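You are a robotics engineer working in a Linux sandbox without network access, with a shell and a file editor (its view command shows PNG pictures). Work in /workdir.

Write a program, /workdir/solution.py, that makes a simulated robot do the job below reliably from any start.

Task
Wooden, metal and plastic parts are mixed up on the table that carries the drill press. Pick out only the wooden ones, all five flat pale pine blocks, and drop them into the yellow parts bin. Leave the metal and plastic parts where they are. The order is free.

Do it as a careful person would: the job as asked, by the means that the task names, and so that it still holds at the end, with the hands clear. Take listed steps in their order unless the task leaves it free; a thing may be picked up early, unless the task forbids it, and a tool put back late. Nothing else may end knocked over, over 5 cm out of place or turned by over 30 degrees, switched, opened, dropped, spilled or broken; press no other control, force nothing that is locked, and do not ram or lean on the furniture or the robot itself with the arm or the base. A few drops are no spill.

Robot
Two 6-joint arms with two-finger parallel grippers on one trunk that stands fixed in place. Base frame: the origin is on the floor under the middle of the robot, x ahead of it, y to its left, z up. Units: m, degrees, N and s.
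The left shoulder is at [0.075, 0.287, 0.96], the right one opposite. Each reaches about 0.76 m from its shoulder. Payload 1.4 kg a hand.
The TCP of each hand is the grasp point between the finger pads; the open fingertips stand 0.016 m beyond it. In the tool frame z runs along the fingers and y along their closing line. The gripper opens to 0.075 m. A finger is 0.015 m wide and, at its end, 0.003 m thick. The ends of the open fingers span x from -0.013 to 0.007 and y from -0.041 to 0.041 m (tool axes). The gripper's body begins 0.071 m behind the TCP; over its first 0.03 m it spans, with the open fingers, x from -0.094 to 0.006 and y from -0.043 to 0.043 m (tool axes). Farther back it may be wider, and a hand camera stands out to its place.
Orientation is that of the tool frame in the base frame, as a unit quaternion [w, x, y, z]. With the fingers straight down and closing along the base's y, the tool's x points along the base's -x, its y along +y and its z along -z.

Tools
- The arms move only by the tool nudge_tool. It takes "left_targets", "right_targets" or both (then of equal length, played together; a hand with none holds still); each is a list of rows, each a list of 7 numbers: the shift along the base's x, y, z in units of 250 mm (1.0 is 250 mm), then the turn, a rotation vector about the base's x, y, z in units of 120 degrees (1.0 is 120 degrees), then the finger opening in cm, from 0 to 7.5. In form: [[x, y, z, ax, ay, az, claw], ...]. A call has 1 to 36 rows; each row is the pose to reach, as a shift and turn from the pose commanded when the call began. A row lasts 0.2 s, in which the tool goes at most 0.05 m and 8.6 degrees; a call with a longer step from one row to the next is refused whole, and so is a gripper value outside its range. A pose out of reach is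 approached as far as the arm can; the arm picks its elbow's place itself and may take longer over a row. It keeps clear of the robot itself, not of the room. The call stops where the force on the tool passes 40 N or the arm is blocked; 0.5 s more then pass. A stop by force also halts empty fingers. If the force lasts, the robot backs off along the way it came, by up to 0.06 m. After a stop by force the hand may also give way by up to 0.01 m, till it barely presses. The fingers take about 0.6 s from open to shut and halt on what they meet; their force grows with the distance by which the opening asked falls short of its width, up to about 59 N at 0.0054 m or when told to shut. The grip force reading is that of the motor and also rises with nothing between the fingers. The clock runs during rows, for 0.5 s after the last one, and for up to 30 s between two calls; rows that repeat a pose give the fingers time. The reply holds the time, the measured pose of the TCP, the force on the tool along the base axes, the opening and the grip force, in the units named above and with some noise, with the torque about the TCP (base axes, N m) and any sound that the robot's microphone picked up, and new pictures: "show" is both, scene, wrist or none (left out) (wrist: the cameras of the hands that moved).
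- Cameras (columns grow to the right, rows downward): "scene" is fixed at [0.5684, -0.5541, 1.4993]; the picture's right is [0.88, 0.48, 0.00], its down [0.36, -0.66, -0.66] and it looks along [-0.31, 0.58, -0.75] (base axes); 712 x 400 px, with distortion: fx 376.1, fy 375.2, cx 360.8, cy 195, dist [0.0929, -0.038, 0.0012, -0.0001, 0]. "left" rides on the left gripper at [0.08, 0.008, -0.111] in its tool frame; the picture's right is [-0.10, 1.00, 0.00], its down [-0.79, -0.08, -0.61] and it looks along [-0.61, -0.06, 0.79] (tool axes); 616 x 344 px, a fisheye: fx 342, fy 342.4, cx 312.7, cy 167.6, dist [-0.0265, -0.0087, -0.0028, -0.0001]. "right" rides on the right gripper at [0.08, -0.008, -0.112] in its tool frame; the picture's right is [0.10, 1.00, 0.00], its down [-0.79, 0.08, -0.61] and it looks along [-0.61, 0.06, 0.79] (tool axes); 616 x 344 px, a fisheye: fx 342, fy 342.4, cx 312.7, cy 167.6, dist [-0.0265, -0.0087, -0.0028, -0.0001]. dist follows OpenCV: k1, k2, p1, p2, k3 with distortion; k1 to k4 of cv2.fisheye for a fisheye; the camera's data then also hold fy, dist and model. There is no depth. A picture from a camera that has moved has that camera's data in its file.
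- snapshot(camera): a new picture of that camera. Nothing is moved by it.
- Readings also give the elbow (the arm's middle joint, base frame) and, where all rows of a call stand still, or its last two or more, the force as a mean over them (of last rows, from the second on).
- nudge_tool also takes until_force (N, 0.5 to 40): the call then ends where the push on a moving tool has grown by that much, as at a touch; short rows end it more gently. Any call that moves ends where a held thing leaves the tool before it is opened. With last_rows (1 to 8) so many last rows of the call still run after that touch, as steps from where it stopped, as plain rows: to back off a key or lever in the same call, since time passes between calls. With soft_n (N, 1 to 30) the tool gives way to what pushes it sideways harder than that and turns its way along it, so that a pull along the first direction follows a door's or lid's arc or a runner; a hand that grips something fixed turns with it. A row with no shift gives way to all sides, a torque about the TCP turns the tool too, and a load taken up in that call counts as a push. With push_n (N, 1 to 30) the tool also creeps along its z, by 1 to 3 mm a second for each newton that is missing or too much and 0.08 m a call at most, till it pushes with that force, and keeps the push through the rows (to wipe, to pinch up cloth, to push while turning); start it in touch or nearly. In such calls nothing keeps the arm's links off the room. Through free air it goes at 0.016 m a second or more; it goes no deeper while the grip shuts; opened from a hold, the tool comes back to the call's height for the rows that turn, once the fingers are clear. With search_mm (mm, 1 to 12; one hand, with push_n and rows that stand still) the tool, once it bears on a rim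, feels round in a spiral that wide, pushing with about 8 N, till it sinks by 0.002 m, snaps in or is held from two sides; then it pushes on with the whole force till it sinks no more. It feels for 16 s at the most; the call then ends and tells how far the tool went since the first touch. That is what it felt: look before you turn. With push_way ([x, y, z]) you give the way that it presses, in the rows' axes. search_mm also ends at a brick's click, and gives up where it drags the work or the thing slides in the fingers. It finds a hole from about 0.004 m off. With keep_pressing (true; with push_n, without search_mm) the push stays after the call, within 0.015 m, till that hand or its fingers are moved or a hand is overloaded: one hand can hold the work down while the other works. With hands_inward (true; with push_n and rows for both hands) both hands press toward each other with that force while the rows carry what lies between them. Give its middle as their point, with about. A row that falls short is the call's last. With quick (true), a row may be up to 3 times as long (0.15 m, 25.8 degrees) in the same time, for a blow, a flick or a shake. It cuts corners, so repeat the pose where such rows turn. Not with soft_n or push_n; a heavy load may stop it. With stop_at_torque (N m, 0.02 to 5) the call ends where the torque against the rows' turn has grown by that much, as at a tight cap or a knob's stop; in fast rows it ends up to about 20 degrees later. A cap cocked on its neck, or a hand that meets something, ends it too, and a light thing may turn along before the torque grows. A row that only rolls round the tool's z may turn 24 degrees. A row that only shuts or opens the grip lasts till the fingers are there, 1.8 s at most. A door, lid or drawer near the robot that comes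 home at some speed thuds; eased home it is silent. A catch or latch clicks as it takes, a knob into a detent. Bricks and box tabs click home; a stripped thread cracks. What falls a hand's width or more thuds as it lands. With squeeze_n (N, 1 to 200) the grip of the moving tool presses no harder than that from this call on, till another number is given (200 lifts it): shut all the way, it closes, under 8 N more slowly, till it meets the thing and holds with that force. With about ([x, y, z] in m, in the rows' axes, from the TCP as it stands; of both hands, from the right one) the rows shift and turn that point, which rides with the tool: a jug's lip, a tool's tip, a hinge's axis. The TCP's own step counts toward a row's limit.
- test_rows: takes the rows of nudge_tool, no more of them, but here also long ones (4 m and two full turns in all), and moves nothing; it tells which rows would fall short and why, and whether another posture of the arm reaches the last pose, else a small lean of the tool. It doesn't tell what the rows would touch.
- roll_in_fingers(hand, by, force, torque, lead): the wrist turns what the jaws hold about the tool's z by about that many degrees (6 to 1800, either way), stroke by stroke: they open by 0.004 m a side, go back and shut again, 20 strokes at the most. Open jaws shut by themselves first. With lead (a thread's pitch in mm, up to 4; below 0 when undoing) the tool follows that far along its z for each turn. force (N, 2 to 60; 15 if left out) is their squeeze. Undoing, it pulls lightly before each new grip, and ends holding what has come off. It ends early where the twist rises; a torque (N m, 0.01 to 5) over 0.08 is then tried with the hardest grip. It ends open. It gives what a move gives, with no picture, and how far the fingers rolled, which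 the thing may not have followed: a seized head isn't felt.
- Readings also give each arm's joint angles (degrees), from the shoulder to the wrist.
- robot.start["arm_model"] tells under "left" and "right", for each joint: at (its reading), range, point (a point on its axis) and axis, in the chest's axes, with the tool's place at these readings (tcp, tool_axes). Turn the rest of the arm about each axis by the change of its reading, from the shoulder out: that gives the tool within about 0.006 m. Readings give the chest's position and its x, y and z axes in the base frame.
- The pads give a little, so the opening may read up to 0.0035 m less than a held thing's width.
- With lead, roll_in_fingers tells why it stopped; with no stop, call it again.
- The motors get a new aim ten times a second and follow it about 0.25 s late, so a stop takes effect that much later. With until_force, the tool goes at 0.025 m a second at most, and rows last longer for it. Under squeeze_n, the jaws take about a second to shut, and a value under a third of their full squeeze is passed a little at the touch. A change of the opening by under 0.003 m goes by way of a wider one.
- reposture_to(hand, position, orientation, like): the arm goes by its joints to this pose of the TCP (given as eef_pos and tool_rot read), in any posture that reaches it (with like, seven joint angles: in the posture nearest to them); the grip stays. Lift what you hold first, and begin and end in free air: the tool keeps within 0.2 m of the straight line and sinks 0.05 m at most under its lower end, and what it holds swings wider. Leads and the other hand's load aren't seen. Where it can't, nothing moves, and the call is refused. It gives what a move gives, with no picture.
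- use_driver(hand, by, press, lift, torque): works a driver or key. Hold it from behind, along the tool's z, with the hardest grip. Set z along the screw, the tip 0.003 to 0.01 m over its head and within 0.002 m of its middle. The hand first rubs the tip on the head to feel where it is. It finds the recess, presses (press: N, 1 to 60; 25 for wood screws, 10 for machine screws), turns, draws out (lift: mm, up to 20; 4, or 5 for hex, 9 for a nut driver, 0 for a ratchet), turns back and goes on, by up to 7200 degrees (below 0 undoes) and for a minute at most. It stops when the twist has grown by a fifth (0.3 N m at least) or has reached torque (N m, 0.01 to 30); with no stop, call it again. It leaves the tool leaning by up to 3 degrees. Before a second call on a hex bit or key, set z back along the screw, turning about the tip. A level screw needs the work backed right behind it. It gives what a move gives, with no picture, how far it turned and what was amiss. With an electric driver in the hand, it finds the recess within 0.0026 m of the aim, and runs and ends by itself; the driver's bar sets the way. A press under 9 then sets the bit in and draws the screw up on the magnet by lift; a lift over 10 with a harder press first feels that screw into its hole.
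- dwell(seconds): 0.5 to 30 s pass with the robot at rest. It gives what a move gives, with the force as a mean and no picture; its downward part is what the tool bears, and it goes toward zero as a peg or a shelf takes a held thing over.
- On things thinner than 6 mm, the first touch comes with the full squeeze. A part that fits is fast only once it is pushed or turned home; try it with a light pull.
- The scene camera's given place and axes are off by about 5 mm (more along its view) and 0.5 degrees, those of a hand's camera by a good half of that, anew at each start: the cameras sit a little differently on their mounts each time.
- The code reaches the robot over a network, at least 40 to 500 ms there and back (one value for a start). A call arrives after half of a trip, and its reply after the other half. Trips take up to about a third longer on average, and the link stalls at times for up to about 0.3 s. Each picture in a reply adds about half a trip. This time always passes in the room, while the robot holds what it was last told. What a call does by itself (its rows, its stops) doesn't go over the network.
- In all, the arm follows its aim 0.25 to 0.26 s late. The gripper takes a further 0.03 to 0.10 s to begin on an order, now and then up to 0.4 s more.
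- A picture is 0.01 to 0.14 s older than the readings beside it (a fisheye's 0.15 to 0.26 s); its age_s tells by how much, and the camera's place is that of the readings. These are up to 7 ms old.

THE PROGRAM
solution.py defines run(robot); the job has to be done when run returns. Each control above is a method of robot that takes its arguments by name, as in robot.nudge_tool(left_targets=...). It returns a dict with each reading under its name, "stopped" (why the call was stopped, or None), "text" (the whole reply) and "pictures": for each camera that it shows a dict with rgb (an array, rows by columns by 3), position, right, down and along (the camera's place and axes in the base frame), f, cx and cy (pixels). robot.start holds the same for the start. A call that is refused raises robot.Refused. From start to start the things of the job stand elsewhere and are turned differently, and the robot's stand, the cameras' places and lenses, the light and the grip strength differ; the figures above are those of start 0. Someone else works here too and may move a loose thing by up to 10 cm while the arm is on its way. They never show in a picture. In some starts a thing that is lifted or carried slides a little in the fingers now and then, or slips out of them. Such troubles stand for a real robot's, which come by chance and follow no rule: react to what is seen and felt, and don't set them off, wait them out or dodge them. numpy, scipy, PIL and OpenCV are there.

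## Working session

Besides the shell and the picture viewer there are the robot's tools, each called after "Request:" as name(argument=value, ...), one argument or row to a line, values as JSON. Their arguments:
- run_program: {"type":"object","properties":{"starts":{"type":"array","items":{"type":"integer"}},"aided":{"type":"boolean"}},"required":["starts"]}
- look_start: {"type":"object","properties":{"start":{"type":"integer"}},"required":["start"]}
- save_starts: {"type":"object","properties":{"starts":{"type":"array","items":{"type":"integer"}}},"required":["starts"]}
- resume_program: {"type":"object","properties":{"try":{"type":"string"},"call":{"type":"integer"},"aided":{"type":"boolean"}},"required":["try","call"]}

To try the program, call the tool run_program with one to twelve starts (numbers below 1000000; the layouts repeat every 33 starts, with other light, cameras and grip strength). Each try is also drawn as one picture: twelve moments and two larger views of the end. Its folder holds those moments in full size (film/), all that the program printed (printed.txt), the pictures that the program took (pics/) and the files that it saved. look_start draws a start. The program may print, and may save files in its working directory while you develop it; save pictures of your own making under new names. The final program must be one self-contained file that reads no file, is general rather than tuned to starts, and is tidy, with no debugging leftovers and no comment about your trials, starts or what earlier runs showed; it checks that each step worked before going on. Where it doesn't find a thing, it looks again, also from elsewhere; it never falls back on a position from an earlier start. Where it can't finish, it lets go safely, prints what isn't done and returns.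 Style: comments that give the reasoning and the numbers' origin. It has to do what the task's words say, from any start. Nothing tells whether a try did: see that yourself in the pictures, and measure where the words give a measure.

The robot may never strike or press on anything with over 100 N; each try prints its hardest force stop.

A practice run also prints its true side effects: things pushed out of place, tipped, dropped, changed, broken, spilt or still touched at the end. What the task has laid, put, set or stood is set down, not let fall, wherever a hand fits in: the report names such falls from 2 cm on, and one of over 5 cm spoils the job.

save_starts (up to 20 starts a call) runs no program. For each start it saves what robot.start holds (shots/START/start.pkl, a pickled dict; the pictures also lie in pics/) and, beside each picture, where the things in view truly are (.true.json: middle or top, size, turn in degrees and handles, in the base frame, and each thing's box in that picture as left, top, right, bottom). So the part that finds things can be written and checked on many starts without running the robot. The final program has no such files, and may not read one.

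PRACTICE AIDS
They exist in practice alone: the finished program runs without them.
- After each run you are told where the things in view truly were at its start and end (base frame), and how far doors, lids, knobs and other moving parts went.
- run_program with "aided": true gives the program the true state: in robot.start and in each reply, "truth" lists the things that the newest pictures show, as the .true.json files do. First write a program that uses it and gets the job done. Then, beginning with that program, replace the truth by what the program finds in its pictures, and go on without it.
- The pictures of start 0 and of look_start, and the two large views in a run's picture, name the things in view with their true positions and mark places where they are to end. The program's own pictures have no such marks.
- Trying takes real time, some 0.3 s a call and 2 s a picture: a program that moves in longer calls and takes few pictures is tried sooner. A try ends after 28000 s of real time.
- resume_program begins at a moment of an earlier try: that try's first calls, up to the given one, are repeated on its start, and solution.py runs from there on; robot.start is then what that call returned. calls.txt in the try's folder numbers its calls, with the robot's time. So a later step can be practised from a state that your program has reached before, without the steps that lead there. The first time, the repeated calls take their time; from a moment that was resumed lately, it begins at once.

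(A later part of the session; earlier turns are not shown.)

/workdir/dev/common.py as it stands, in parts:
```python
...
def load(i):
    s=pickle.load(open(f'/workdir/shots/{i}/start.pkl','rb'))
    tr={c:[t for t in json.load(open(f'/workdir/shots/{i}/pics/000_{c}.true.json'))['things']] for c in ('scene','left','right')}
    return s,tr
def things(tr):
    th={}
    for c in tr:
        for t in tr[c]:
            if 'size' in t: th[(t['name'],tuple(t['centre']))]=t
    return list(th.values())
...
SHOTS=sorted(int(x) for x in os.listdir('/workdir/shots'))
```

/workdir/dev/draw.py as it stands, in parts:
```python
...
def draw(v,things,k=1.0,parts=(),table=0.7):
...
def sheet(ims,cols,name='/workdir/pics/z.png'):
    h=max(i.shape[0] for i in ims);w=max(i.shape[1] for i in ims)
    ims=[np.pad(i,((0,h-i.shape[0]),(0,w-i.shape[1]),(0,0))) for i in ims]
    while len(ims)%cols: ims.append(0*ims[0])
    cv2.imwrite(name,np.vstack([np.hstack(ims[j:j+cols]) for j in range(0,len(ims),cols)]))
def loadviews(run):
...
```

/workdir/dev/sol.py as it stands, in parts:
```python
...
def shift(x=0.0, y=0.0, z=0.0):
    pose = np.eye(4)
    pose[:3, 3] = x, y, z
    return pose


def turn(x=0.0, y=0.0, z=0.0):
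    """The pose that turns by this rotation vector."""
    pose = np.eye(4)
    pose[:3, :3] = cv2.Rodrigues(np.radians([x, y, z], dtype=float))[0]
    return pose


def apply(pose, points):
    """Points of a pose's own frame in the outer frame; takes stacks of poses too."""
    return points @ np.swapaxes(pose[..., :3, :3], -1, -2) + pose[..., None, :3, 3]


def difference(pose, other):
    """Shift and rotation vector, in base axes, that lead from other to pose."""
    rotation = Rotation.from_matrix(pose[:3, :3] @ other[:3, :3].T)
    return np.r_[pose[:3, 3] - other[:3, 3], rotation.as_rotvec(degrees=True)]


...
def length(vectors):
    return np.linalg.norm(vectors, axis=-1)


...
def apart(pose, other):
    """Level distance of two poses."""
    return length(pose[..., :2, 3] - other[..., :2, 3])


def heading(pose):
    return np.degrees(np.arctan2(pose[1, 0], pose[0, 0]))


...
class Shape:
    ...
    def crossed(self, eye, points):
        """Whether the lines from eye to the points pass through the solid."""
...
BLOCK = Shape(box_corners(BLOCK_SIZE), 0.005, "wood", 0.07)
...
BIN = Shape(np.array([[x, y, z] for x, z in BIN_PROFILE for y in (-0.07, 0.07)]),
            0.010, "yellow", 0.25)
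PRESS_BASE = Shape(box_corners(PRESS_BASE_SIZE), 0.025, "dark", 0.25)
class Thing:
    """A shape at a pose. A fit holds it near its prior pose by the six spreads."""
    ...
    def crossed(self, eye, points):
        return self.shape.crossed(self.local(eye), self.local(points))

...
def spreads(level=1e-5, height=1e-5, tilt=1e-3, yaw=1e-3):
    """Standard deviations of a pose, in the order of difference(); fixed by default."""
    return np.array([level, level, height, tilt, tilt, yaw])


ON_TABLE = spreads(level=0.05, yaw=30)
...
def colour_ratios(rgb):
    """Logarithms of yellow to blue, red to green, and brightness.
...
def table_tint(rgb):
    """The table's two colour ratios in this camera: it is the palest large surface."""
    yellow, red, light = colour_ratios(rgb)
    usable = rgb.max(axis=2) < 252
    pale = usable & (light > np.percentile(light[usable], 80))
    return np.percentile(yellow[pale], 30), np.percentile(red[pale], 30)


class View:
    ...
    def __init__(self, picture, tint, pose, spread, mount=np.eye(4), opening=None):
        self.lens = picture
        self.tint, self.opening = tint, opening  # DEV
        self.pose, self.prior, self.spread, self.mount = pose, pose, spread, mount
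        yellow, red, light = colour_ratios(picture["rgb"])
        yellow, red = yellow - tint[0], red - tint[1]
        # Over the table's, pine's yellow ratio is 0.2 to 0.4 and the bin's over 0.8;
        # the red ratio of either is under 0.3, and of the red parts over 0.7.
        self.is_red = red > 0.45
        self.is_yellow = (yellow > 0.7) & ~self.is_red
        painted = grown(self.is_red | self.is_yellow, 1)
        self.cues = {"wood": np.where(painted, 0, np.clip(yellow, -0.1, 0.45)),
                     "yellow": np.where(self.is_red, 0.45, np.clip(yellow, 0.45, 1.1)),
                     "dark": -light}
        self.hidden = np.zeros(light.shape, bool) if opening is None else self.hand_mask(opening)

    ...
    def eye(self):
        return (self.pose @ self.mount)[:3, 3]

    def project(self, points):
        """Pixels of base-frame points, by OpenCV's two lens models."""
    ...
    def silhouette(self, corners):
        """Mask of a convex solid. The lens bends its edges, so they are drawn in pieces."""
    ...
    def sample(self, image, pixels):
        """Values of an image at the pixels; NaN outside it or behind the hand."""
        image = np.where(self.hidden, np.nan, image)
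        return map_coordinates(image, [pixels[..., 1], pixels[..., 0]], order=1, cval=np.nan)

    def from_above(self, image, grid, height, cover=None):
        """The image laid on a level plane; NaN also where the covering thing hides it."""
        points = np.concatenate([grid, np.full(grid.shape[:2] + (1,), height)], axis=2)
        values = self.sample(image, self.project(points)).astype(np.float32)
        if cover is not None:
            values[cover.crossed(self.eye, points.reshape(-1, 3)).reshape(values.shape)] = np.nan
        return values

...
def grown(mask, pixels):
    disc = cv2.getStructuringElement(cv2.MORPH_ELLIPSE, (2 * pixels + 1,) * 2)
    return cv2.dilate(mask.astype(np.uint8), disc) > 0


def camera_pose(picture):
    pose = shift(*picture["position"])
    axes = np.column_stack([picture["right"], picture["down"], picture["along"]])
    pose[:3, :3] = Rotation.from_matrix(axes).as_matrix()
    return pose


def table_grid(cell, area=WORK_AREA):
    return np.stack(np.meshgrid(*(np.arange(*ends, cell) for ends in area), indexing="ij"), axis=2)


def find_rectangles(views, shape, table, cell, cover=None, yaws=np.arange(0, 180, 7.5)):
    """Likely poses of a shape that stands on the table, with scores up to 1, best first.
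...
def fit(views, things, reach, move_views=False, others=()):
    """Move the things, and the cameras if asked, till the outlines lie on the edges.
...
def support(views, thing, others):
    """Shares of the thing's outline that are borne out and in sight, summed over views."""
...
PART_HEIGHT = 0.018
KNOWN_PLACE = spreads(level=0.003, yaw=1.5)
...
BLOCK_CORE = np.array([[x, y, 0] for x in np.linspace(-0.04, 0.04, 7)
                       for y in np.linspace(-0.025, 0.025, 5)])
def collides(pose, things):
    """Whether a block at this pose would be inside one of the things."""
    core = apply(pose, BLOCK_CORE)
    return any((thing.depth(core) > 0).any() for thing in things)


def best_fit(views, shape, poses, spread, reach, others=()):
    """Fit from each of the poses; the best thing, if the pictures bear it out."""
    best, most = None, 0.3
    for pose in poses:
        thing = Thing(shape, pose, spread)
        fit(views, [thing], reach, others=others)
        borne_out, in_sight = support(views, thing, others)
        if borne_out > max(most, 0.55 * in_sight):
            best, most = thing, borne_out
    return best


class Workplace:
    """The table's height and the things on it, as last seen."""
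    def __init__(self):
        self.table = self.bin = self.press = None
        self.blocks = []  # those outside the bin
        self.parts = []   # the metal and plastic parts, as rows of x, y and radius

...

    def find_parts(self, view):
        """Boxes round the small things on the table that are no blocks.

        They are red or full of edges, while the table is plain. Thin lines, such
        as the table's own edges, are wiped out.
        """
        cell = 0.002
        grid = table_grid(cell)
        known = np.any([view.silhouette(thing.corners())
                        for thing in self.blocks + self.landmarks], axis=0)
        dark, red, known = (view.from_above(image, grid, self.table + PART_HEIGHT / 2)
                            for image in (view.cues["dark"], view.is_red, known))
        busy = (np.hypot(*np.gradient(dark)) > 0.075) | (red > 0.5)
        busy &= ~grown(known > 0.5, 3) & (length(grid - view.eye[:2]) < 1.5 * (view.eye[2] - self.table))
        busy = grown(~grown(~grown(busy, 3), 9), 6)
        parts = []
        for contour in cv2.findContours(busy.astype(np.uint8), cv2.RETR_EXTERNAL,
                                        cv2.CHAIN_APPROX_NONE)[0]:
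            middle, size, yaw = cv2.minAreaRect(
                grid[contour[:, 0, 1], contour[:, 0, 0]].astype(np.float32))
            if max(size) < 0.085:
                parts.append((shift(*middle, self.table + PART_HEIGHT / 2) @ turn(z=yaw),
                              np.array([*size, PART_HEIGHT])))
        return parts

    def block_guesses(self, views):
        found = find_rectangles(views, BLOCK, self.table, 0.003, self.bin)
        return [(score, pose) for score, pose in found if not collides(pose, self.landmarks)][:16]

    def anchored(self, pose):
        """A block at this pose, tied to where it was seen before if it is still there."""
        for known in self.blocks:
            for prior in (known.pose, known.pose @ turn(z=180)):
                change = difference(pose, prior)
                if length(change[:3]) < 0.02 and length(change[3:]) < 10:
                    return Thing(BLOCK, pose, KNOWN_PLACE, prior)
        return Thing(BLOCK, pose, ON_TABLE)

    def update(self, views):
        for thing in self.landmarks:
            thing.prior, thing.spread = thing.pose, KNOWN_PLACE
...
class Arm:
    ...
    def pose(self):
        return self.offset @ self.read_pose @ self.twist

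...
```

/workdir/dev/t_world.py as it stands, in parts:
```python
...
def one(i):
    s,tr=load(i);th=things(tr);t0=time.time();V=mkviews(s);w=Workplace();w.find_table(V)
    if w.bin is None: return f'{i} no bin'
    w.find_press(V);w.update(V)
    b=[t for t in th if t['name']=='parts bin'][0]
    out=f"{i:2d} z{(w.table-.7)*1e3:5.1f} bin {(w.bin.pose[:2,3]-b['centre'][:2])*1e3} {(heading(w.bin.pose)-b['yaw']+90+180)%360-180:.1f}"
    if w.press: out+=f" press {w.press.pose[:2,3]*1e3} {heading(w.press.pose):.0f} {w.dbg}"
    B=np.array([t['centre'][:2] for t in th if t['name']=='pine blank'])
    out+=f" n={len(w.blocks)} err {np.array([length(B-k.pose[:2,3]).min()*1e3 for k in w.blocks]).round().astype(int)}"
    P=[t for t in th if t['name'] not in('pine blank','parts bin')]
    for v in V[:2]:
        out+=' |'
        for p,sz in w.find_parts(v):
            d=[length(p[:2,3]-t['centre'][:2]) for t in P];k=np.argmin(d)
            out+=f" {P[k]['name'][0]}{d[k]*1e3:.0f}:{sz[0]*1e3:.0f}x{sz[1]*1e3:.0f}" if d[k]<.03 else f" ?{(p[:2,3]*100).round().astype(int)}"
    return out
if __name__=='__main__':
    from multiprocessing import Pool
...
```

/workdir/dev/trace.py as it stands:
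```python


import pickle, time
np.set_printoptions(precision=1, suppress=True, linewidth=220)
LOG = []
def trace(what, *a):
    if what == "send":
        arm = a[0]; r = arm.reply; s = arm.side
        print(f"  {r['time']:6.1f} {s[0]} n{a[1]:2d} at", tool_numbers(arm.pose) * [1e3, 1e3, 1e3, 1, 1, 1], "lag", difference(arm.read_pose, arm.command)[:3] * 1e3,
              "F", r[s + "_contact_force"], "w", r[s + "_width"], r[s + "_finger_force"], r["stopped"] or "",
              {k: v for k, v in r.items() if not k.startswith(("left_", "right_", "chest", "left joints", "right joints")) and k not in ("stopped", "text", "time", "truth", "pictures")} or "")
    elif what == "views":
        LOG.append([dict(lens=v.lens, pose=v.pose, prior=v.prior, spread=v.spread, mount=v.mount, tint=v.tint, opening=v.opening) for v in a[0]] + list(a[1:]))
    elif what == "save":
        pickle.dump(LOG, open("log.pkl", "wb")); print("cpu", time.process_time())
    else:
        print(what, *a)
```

View /workdir/pics/z.png

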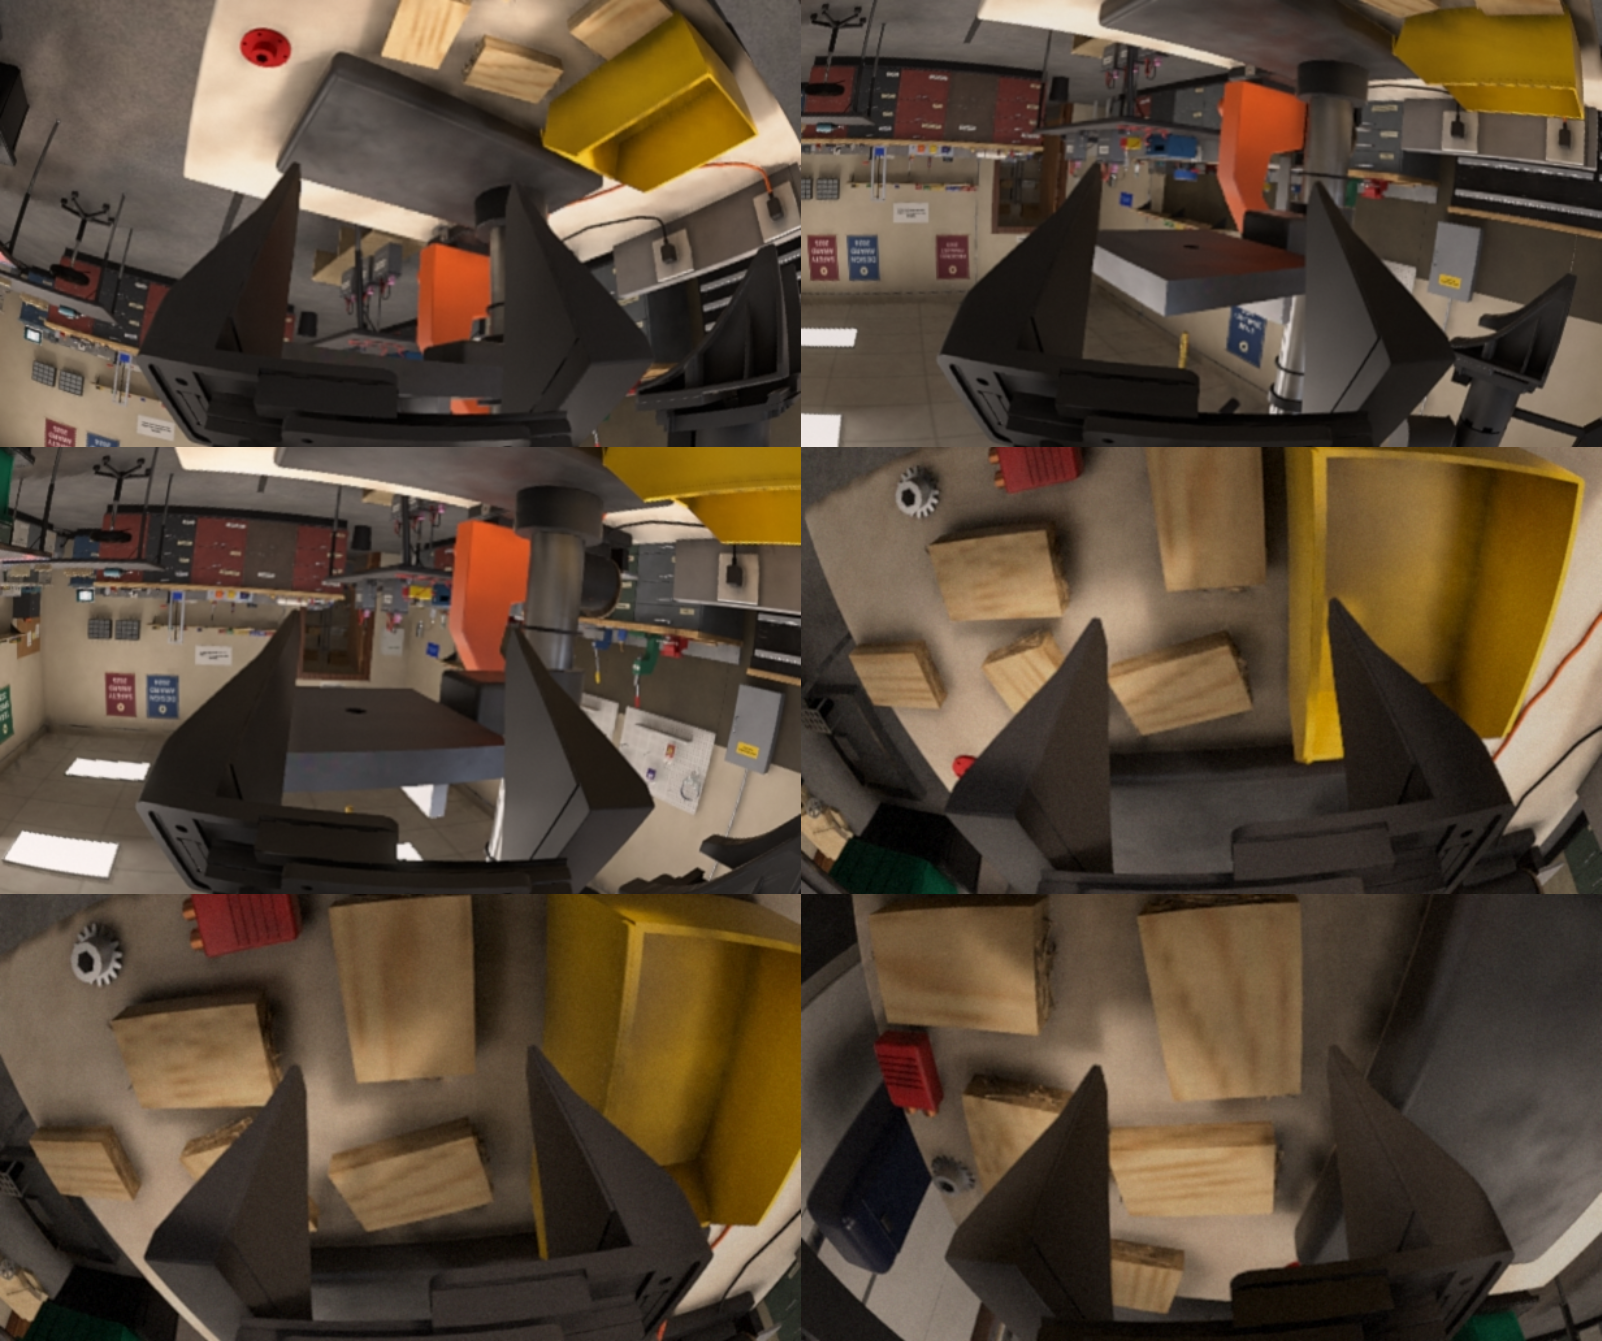

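```bash
cd /workdir/dev; export OPENBLAS_NUM_THREADS=1; cat > t5.py <<'E'
from draw import *
from sol import *
from common import load,things
from scipy.optimize import least_squares
np.set_printoptions(precision=3,suppress=True)
L,mk=loadviews(6)
s,tr=load(3); print([t for c in tr for t in tr[c] if 'size' not in t][:3])
b=[t for t in things(tr) if t['name']=='parts bin'][0]
binn=Thing(BIN,shift(*b['centre'])@turn(z=b['yaw']-90),spreads())
press=Thing(PRESS_BASE,shift(.647,-.09+.113,.715)@turn(z=90),spreads(.01))
V=[mk(k,prior=True) for k in (0,1,2)]
for v in V: v.spread=spreads(.006,.006,2.5,2.5)
fit(V,[binn,press],.02,move_views=True);fit(V,[binn,press],.008,move_views=True)
print(press.pose[:3,3],[difference(v.pose,v.prior) for v in V])
sheet([draw(v,[binn,press],2.2) for v in V[1:]],1)
def tri(p1,p2):
    r=least_squares(lambda X:np.r_[V[1].project(X)-p1,V[2].project(X)-p2],[.6,-.1,1.]);return r.x,r.fun
print('hole',tri((300.5,188.2),(273,202.6)))
E
python t5.py
```

```text
[{'name': 'drill bit', 'centre': [0.65, -0.09, 1.209], 'moves': 'turns', 'axis': [0.0, 0.0, -1.0], 'pivot': [0.65, -0.09, 1.2], 'now': 0.0, 'shut_open': [0.0, 360.0]}, {'name': 'drill bit', 'centre': [0.65, -0.09, 1.209], 'moves': 'turns', 'axis': [0.0, 0.0, -1.0], 'pivot': [0.65, -0.09, 1.2], 'now': 0.0, 'shut_open': [0.0, 360.0], 'box': [227, 480, 253, 516]}, {'name': 'drill bit', 'centre': [0.65, -0.09, 1.209], 'moves': 'turns', 'axis': [0.0, 0.0, -1.0], 'pivot': [0.65, -0.09, 1.2], 'now': 0.0, 'shut_open': [0.0, 360.0], 'box': [394, 450, 482, 528]}]
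[0.65  0.025 0.715] [array([ 0.002, -0.008, -0.001,  0.069,  0.781,  0.4  ]), array([ 0.004, -0.004, -0.001, -0.483,  1.261,  0.545]), array([ 0.005, -0.001, -0.006, -0.001,  0.19 , -1.282])]
hole (array([ 0.656, -0.089,  0.993]), array([-0.054, -0.428,  0.023,  0.366]))
```

View /workdir/pics/z.png

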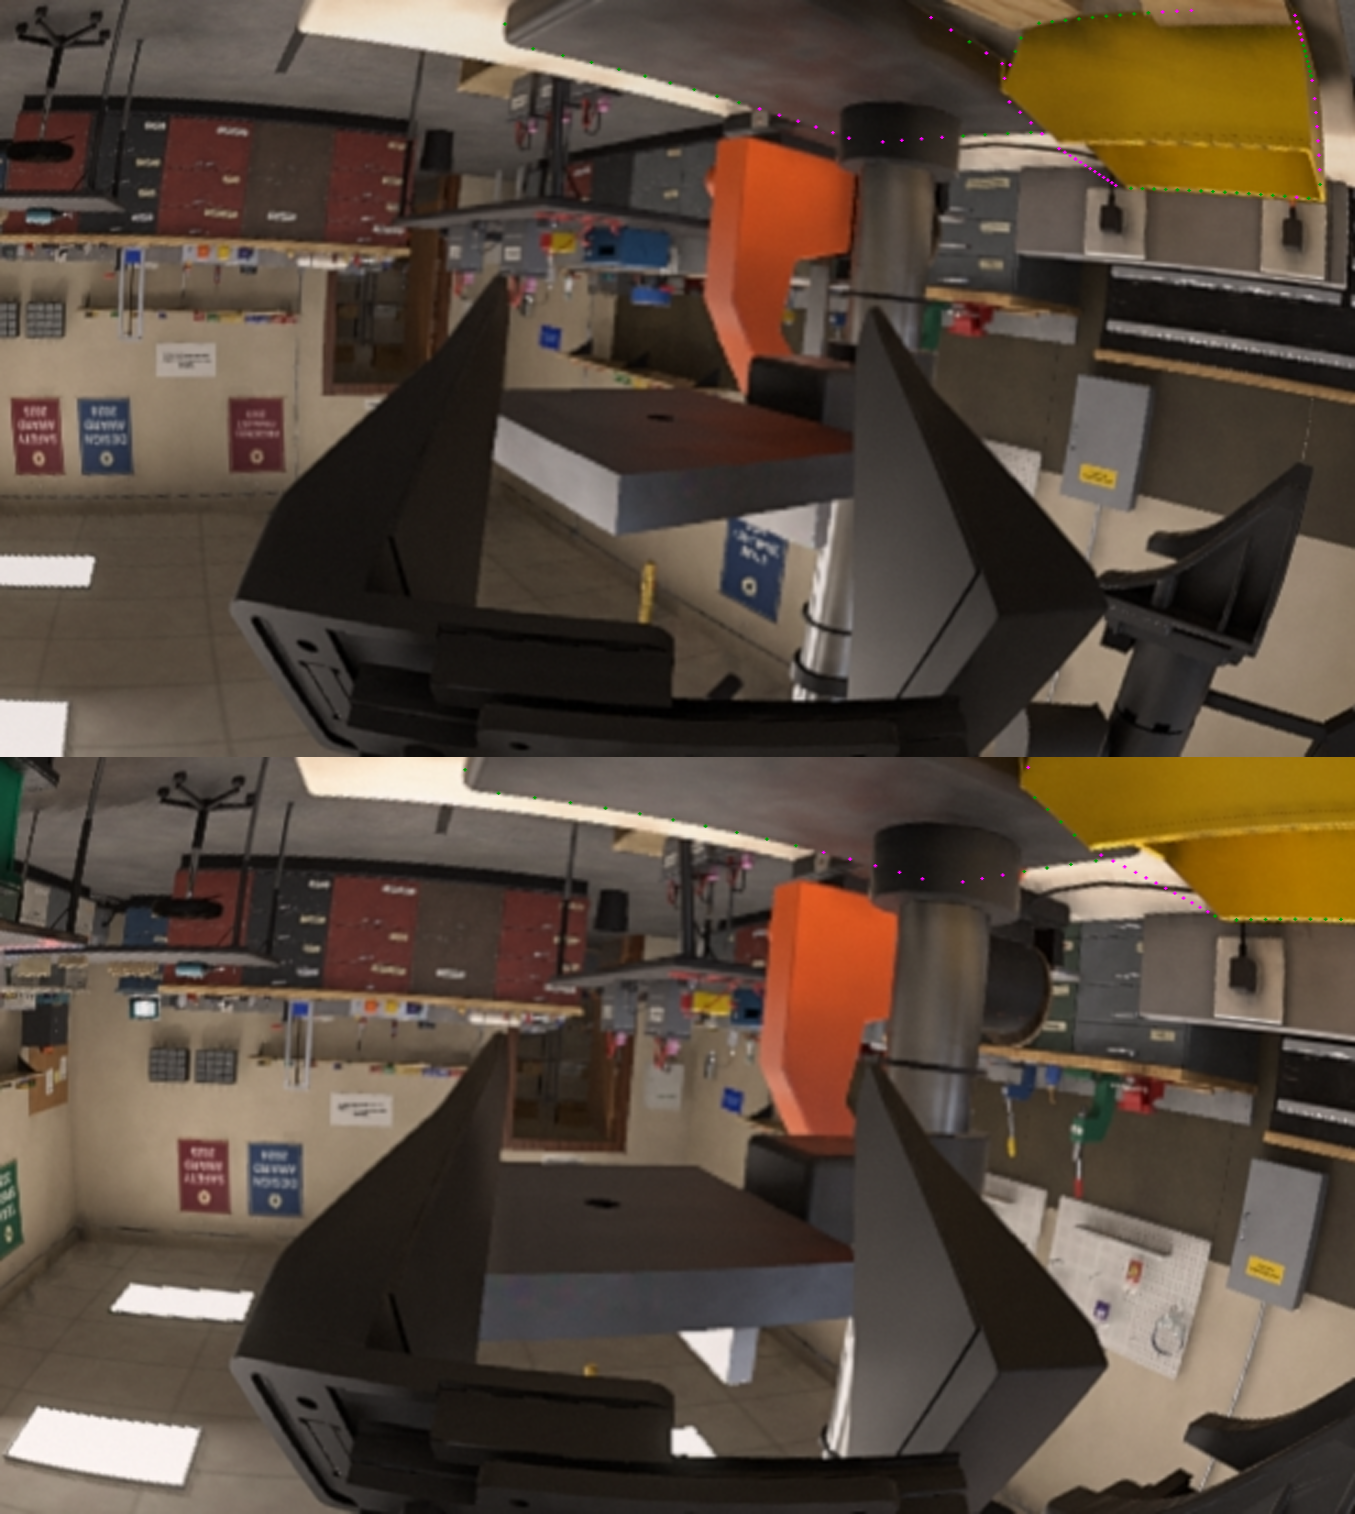

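```bash
cd /workdir/dev; export OPENBLAS_NUM_THREADS=1; cat >> t5.py <<'E'
def onz(v,p,z):
    r=least_squares(lambda X:v.project(np.r_[X,z])-p,[.6,-.1]);return r.x
c=onz(V[1],np.array([618,474])/2.2-.3,.992);print('corner',c)
print(least_squares(lambda z:V[1].project(np.r_[c,z])-np.array([617,534])/2.2+.3,[1.]).x)
print('far +y corner',onz(V[2],np.array([702,1166-757])/2.2-.3,.992), 'near edge',onz(V[2],np.array([850,1262-757])/2.2-.3,.992))
print('bracket',tri(np.array([752,358])/2.2,np.array([752,1137-757])/2.2),tri(np.array([826,371])/2.2,np.array([808,1157-757])/2.2))
E
python t5.py | tail -4; cat > t6.py <<'E'
from draw import *
from sol import *
from common import load,things
np.set_printoptions(precision=3,suppress=True)
L,mk=loadviews(6)
s,tr=load(3)
b=[t for t in things(tr) if t['name']=='parts bin'][0]
w=Workplace();w.table=.7;w.bin=Thing(BIN,shift(*b['centre'])@turn(z=b['yaw']-90),spreads())
ims=[]
for k in (3,4,5):
    v=mk(k)
    print([(round(float(s),2),p[:2,3]) for s,p in w.block_guesses([v])[:8]])
    c=v.cues['wood']
    ims+=[v.lens['rgb'][...,::-1],cv2.applyColorMap(np.clip((c+.1)/.55*255,0,255).astype(np.uint8),cv2.COLORMAP_TURBO)]
    y,r,l=colour_ratios(v.lens['rgb']); y=y-v.tint[0]; r=r-v.tint[1]
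    ims+=[cv2.applyColorMap(np.clip((y+.1)/1.3*255,0,255).astype(np.uint8),cv2.COLORMAP_TURBO)]
    print(v.tint,table_tint(v.lens['rgb']))
sheet(ims,3)
E
python t6.py
```

```text
corner [ 0.523 -0.21 ]
[1.02]
far +y corner [0.783 0.029] near edge [ 0.529 -0.002]
bracket (array([0.688, 0.022, 0.956]), array([-0.068, -0.869,  0.031,  0.721])) (array([0.601, 0.012, 0.955]), array([-0.123, -1.202,  0.057,  0.946]))
[(0.98, array([ 0.426, -0.277])), (0.83, array([ 0.348, -0.127])), (0.83, array([ 0.459, -0.016])), (0.75, array([0.33 , 0.017])), (0.48, array([ 0.426, -0.313])), (0.43, array([ 0.279, -0.25 ])), (0.38, array([ 0.453, -0.13 ])), (0.37, array([ 0.432, -0.121]))]
(np.float32(0.1786495), np.float32(0.09351905)) (np.float32(0.23895851), np.float32(0.14026383))
[(0.96, array([ 0.426, -0.28 ])), (0.93, array([ 0.459, -0.016])), (0.77, array([ 0.348, -0.13 ])), (0.62, array([0.333, 0.002])), (0.35, array([0.54 , 0.317])), (0.35, array([ 0.276, -0.238])), (0.33, array([ 0.276, -0.25 ])), (0.33, array([ 0.318, -0.037]))]
(np.float32(0.1786495), np.float32(0.09351905)) (np.float32(0.24989694), np.float32(0.14709842))
[(0.95, array([ 0.321, -0.013])), (0.88, array([ 0.453, -0.019])), (0.76, array([ 0.453, -0.13 ])), (0.54, array([ 0.288, -0.016])), (0.45, array([ 0.339, -0.127])), (0.43, array([0.342, 0.005])), (0.43, array([ 0.459, -0.058])), (0.43, array([ 0.309, -0.13 ]))]
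(np.float32(0.1786495), np.float32(0.09351905)) (np.float32(0.25157326), np.float32(0.15071705))
```

View /workdir/pics/z.png

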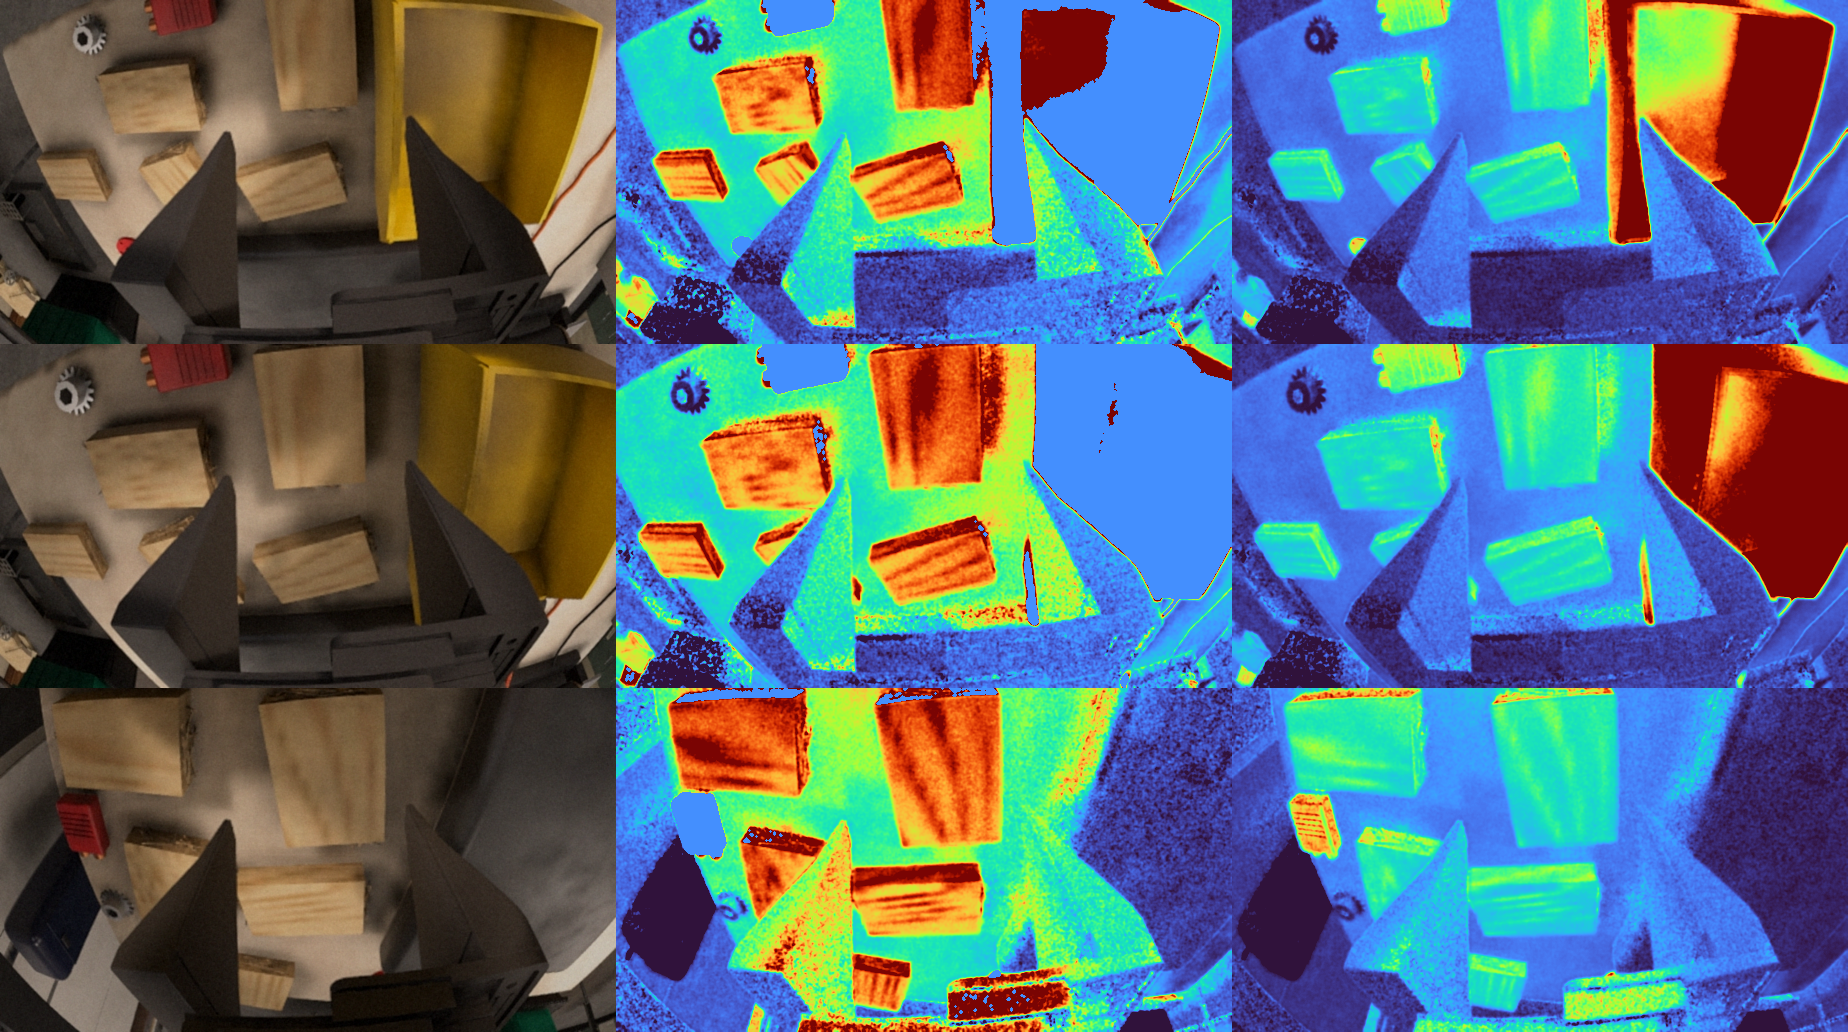

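```bash
cd /workdir; export OPENBLAS_NUM_THREADS=1; python - <<'E'
import re
p='src/b_view.py'; s=open(p).read()
s=s.replace('''        painted = grown(self.is_red | self.is_yellow, 1)
        self.cues = {"wood": np.where(painted, 0, np.clip(yellow, -0.1, 0.45)),
''','''        painted = grown(self.is_red | (yellow > 0.85), 1)
        # In deep shade the table takes on the colour of what is near, so dark counts less.
        self.paleness = np.exp(np.minimum(light - np.percentile(light, 90), 0))
        self.cues = {"wood": np.where(painted, 0, np.clip(yellow * self.paleness ** 0.6, -0.05, 0.45)),
''')
open(p,'w').write(s)
p='src/c_world.py'; s=open(p).read()
a=s.index('    def find_parts'); 
s=s[:a]+'''    def find_parts(self, view):
        """Renew the boxes round the other small things, as far as the view shows them.

        They are red or full of corners. The table is plain, and its edges are straight.
        """
        cell, height = 0.002, self.table + PART_HEIGHT / 2
        grid = table_grid(cell)
        known = np.any([view.silhouette(thing.corners())
                        for thing in self.blocks + self.landmarks], axis=0)
        corners = np.sqrt(np.abs(cv2.cornerMinEigenVal(view.paleness, 7)))
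        corners, red, known = (view.from_above(image, grid, height)
                               for image in (corners, shrunk(view.is_red, 2), known))
        steep = length(grid - view.eye[:2]) < 1.7 * (view.eye[2] - height)
        shown = steep & shrunk(known < 0.5, 3)
        busy = shown & ((corners > 0.045) | (red > 0.5))
        busy = grown(shrunk(grown(busy, 3), 7), 4)  # joins the specks and wipes out thin lines
        surely_shown = shrunk(shown, 10)
        self.parts = [(pose, size) for pose, size in self.parts if not
                      surely_shown[tuple(((pose[:2, 3] - grid[0, 0]) / cell).astype(int))]]
        for contour in cv2.findContours(busy.astype(np.uint8), cv2.RETR_EXTERNAL,
                                        cv2.CHAIN_APPROX_NONE)[0]:
            middle, size, yaw = cv2.minAreaRect(
                grid[contour[:, 0, 1], contour[:, 0, 0]].astype(np.float32))
            pose = shift(*middle, height) @ turn(z=yaw)
            if max(size) < 0.085 and all(apart(pose, other) > 0.02 for other, _ in self.parts):
                self.parts.append((pose, np.array([*size, PART_HEIGHT])))

    def block_guesses(self, views):
        found = find_rectangles(views, BLOCK, self.table, 0.003, self.bin)
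        return [(score, pose) for score, pose in found[:40]
                if not collides(pose, self.landmarks) and wood_share(views, pose, self.bin) > 0.7]

    def anchored(self, pose):
        """A block at this pose, tied to where it was seen before if it is still there."""
        for known in self.blocks:
            for prior in (known.pose, known.pose @ turn(z=180)):
                change = difference(pose, prior)
                if length(change[:3]) < 0.02 and length(change[3:]) < 10:
                    return Thing(BLOCK, pose, KNOWN_PLACE, prior)
        return Thing(BLOCK, pose, ON_TABLE)

    def follow_bin(self, views):
        """Find the bin again if it is no longer where it stood."""
        borne_out, in_sight = support(views, self.bin, [])
        poses = [self.bin.pose] + [
            pose for _, pose in find_rectangles(views, BIN, self.table, 0.007,
                                                yaws=heading(self.bin.pose) + np.arange(-45, 46, 7.5))[:3]]
        found = best_fit(views, BIN, poses, ON_TABLE, 0.03)
        if found is not None and support(views, found, [])[0] > borne_out + 0.1:
            self.bin = found

    def update(self, views):
        """Bring all up to date, the cameras' poses too. Gives the blocks that were seen."""
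        for thing in self.landmarks:
            thing.prior, thing.spread = thing.pose, KNOWN_PLACE
        clear = []
        for score, pose in self.block_guesses(views):
            if score > 0.5 and not collides(pose, clear):
                clear.append(self.anchored(pose))
        fit(views, clear + self.landmarks, 0.012, move_views=True)
        self.follow_bin(views)
        seen = []
        for pose in [pose for _, pose in self.block_guesses(views)] + [b.pose for b in self.blocks]:
            if all(apart(pose, block.pose) > 0.045 for block in seen):
                others = seen + self.landmarks
                block = best_fit(views, BLOCK, [pose], ON_TABLE, 0.008, others)
                if (block is not None and not collides(block.pose, others)
                        and wood_share(views, block.pose, self.bin) > 0.8):
                    seen.append(self.anchored(block.pose))
        fit(views, seen + self.landmarks, 0.004, move_views=True)
        # A block that was not seen is kept, unless its place shows something else.
        self.blocks = seen + [block for block in self.blocks
                              if not collides(block.pose, seen + self.landmarks)
                              and not wood_share(views, block.pose, self.bin) < 0.6]
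        for view in views:
            if view.opening is not None:
                self.find_parts(view)
        return seen
'''
s=s.replace('''def best_fit(''','''def wood_share(views, pose, cover):
    """The share of a block's place that looks like wood in the best view; NaN if unseen."""
    core = apply(pose, BLOCK_CORE)
    shares = []
    for view in views:
        colours = view.sample(view.cues["wood"], view.project(core))
        colours = colours[np.isfinite(colours) & ~cover.crossed(view.eye, core)]
        if len(colours) > len(core) / 3:
            shares.append(np.mean(colours > 0.12))
    return max(shares, default=np.nan)


def best_fit(''')
s=s.replace("as rows of x, y and radius","as boxes (pose, size)")
open(p,'w').write(s)
p='src/b_view.py'; s=open(p).read()
s=s.replace('''def camera_pose(''','''def shrunk(mask, pixels):
    return ~grown(~mask, pixels)


def camera_pose(''')
open(p,'w').write(s)
p='dev/t_world.py'; s=open(p).read()
a=s.index('    for v in V[:2]'); b=s.index('    return out\nif')
s=s[:a]+'''    for p,sz in w.parts:
        d=[length(p[:2,3]-t['centre'][:2]) for t in P];k=np.argmin(d)
        out+=f" {P[k]['name'][0]}{d[k]*1e3:.0f}:{sz[0]*1e3:.0f}x{sz[1]*1e3:.0f}" if d[k]<.03 else f" ?{(p[:2,3]*100).round().astype(int)}"
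'''+s[b:]
s=s.replace('''bin {(w.bin.pose[:2,3]-b['centre'][:2])*1e3} {(heading(w.bin.pose)-b['yaw']+90+180)%360-180:.1f}"''','''bin {length(w.bin.pose[:2,3]-b['centre'][:2])*1e3:.0f}"''')
s=s.replace('''press {w.press.pose[:2,3]*1e3} {heading(w.press.pose):.0f} {w.dbg}"''','''p{w.dbg}"''')
open(p,'w').write(s)
E
cat src/{a_base,b_view,c_world,d_arm}.py dev/trace.py > dev/sol.py; cd dev; time python t_world.py; python - <<'E'
from common import *
for h in ('left','right'):
    P=np.array([load(i)[0][h+'_eef_pos'] for i in SHOTS]);print(P.min(0),P.max(0))
E
```

```text
 0 z -0.8 bin 4 p11 n=5 err [2 3 2 3 3] ?[26 31] w4:51x52 b7:34x54 s4:30x28
 1 z -0.2 bin 5 p11 n=5 err [3 1 1 1 1] ?[ 66 -21] ?[38 39] b4:36x56 s6:30x37
 2 z  2.5 bin 5 p5 n=4 err [6 6 5 5] ?[61 54] ?[63 49] ?[42 53] w11:48x47 s6:16x15 b4:56x32 ?[28  7]
 3 z  6.3 bin 3 p7 n=5 err [6 5 5 5 6] ?[58 49] b4:52x32 s9:38x36 w13:49x52
 4 z  2.8 bin 5 n=5 err [2 1 1 3 2] ?[59 49] ?[57 54] w15:27x37 ?[37 54] ?[31 54] b4:52x32 s7:41x39
 5 z -7.4 bin 3 p8 n=5 err [3 3 3 3 4] ?[63 53] ?[35 40] b6:54x34 s3:33x34
 6 z  4.7 bin 8 p9 n=4 err [8 8 8 7] ?[59 49] ?[37 54] s6:41x36 w6:50x51 b13:56x32
 7 z -3.6 bin 9 p8 n=5 err [9 9 8 6 8] ?[58 47] s7:43x47 w16:52x52 b11:34x54
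 8 z  0.6 bin 3 p10 n=5 err [4 4 4 4 3] ?[58 53] b5:54x32 s9:37x34 w3:49x50
 9 z  0.5 bin 18 p6 n=5 err [12 13 14 13 14] ?[64 51] ?[60 47] ?[40 53] s15:40x43 ?[ 60 -30] b15:54x32 ?[27  7]
10 z -1.2 bin 13 p15 n=5 err [ 8  9  9 10  9] ?[61 47] ?[41 53] ?[49 33] ?[40 40] ?[37 47] s10:20x25 b9:54x34 ?[26 10]
11 z  0.9 bin 6 p18 n=5 err [4 7 5 5 6] ?[63 53] ?[39 54] s10:36x36 w4:54x49 b0:34x56
12 z -1.9 bin 6 p13 n=5 err [6 7 6 7 7] ?[61 52] ?[38 54] s10:41x38 w14:48x52 b8:56x34
13 z -9.3 bin 2 p6 n=5 err [4 5 5 2 4] ?[63 53] b12:56x30 w15:32x20 s3:26x24
14 z -7.2 bin 15 p8 n=5 err [13 15 14 14 15] ?[61 53] w19:52x49 s13:22x22 b12:34x54
15 z  2.0 bin 3 p7 n=5 err [2 4 3 3 4] ?[67 53] ?[ 66 -21] s5:26x26 b4:54x34 ?[30 13]
16 z  5.7 bin 7 n=5 err [7 7 6 7 7] ?[69 53] ?[ 67 -20] ?[49 45] s5:22x20 b4:52x32
17 z -1.7 bin 10 p10 n=5 err [8 5 4 7 7] ?[63 53] b1:54x34 s15:35x39 w5:52x50 ?[30  9]
18 z -8.2 bin 5 p12 n=5 err [8 7 8 8 8] ?[62 47] ?[43 54] s10:24x32 w13:48x46 b11:54x32
19 z -5.4 bin 17 p6 n=5 err [12 11 12 12 13] ?[61 53] w27:23x46 ?[45 41] ?[39 46] ?[37 38] b13:54x32 s13:32x30 ?[26 13]
33 z  4.5 bin 1 p14 n=5 err [2 2 2 1 2] ?[63 53] w6:50x53 s1:24x18 b9:58x34
34 z -6.5 bin 12 p13 n=4 err [10 11 11 10] ?[66 51] ?[44 54] ?[ 65 -21] s7:20x22 ?[37 39] b12:54x36 ?[28 12]
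35 z  4.7 bin 3 p8 n=5 err [3 2 2 3 2] ?[63 48] ?[42 54] w9:48x50 b4:54x36 s8:40x27
36 z  5.2 bin 2 p6 n=5 err [1 2 1 2 2] ?[61 53] ?[58 48] b5:56x32 s8:38x34 w4:46x48
37 z  1.2 bin 8 p9 n=5 err [4 5 5 5 6] ?[59 48] ?[ 58 -29] ?[38 53] ?[ 75 -36] ?[ 57 -39] s4:36x30 b11:65x47 ?[22  4] ?[ 21 -10]
38 z-11.3 bin 5 p8 n=5 err [6 4 6 3 4] ?[62 53] w4:51x54 ?[44 41] ?[37 39] s7:22x20 b10:52x34
39 z 12.0 bin 8 p11 n=5 err [1 4 4 7 6] ?[56 48] ?[55 54] b7:54x30 s9:34x36 w9:48x47
40 z  0.2 bin 8 p10 n=5 err [7 7 6 5 6] ?[57 47] w14:52x48 s3:29x37 b8:56x32
41 z-13.7 bin 4 p14 n=5 err [2 3 5 4 2] ?[58 53] s6:40x33 w8:48x48 b7:56x30
42 z  4.1 bin 14 p8 n=5 err [ 8  9 10  9 10] ?[65 51] ?[61 47] ?[41 53] s14:38x37 w16:48x52 b10:54x34
43 z -3.5 bin 14 n=5 err [ 9 10 10 10 10] ?[61 47] ?[41 54] w17:46x50 s11:22x27 b11:54x32
44 z  3.4 bin 6 p12 n=4 err [5 5 5 6] ?[61 52] ?[ 64 -22] ?[42 44] s9:22x32 b2:52x34 ?[33 39]
45 z -7.6 bin 6 p10 n=5 err [ 9  6  8  8 10] s9:34x30 w13:42x50 b10:56x32 ?[29  7]
46 z -0.9 bin 4 p9 n=5 err [6 5 5 5 5] ?[63 53] ?[39 53] b13:54x32 s4:38x40 w9:58x54 ?[29  8]
47 z -9.8 bin 7 p9 n=5 err [8 8 7 8 7] ?[62 53] ?[ 61 -36] ?[ 47 -41] s10:28x30 b15:52x74 ?[26  8] ?[25 -7]
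48 z -2.5 bin 6 p4 n=5 err [4 4 6 4 5] ?[28 28] ?[ 62 -36] ?[ 47 -41] s1:40x30 b9:68x54 ?[ 34 -29] ?[29  7] ?[27 -8]
49 z  3.0 bin 9 p7 n=5 err [8 6 8 7 6] ?[67 52] s8:32x24 b17:66x50 ?[30  6] ?[28 -8]
50 z -1.6 bin 11 p11 n=5 err [7 2 2 4 6] s11:35x37 w5:52x50 b3:52x34
51 z  0.1 bin 4 p9 n=5 err [5 5 5 5 6] ?[66 53] ?[62 48] ?[41 53] w9:48x48 s6:22x27 b10:56x34
52 z -0.7 bin 13 p8 n=5 err [13 11 12 13 12] ?[63 54] ?[ 57 -27] s18:33x39 w21:50x48 b13:54x32
66 z  0.4 bin 14 p8 n=5 err [10 11 12 14 13] ?[65 54] ?[ 63 -20] ?[45 45] b13:56x34 s12:36x36 ?[33 38] ?[30 23] ?[29 14]
67 z -5.4 bin 13 p16 n=5 err [14 14 14 13 13] ?[67 53] ?[ 65 -21] ?[47 45] s12:18x20 b17:36x54
68 z  5.5 bin 6 p11 n=5 err [7 6 5 6 7] ?[62 48] ?[42 53] b4:56x32 s15:40x40 w13:51x49
69 z  2.1 bin 4 p7 n=4 err [3 3 2 2] ?[62 53] ?[57 47] ?[36 53] b8:58x32 s5:40x40 w8:44x52
70 z -4.0 bin 4 p12 n=5 err [4 3 5 4 4] ?[58 49] w9:37x57 ?[36 54] b9:34x54 s4:40x37
71 z -5.1 bin 9 p18 n=5 err [6 8 8 8 6] ?[61 53] ?[ 61 -21] ?[47 40] s9:26x26 b13:54x34
72 z  2.4 bin 6 p13 n=5 err [2 4 2 6 4] ?[61 53] ?[56 49] ?[35 54] b9:56x30 s5:41x39 w9:50x52 ?[39 37]
73 z -0.4 bin 9 p10 n=5 err [10 10  9  8  9] ?[57 47] ?[ 55 -31] s13:46x40 ?[60 40] ?[46 32] ?[39 37] ?[36 27] b11:54x36
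74 z -2.3 bin 9 p15 n=5 err [6 6 5 5 7] ?[57 53] s16:36x33 w11:55x48 ?[41 41] b6:52x32
75 z  4.2 bin 12 p6 n=5 err [12 12 11  9 11] ?[62 48] ?[41 52] w19:54x52 s15:32x27 b13:54x34
76 z  2.4 bin 12 p14 n=5 err [7 8 8 8 8] ?[62 47] ?[ 61 -30] ?[43 38] b11:36x54 s13:26x30 ?[31 29] ?[28  7]
77 z  2.2 bin 1 p12 n=5 err [2 3 2 2 2] ?[62 53] s11:36x32 w8:51x51 b4:54x32
78 z -5.9 bin 7 p15 n=5 err [7 9 8 9 9] ?[63 52] ?[39 53] ?[37 43] s5:28x27 b11:36x54 ?[27 11]
79 z -4.6 bin 9 p8 n=5 err [11 11 12 13 10] ?[62 53] s14:23x40 b18:34x56 w17:50x50
80 z -4.4 bin 10 p7 n=5 err [8 9 8 9 9] ?[62 53] ?[39 54] w6:53x54 b4:56x36 s6:34x36
81 z -0.2 bin 8 p8 n=5 err [4 6 5 5 8] ?[ 67 -21] s3:22x19 b3:56x34
82 z -1.7 bin 11 p6 n=5 err [11  9 12 10 13] ?[ 68 -20] ?[49 45] ?[44 44] s11:18x16 b8:56x36
83 z -6.1 bin 3 p11 n=5 err [1 2 4 4 2] ?[63 53] ?[39 54] ?[ 62 -25] s2:26x18 b5:54x32
84 z  0.2 bin 7 p9 n=5 err [5 6 8 7 9] ?[62 48] ?[41 53] s15:38x35 w13:49x51 b8:56x30 ?[28  7]
85 z  5.9 bin 12 p7 n=5 err [ 9  8 10 11 10] ?[62 52] ?[44 41] ?[35 38] b11:34x54 s12:28x28
[0.254  0.0084 0.9811] [0.3181 0.1418 1.0294]
[ 0.2155 -0.5003  0.9777] [ 0.3623 -0.1384  1.0349]
real	0m51.888s
user	1m38.132s
sys	0m4.232s
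```

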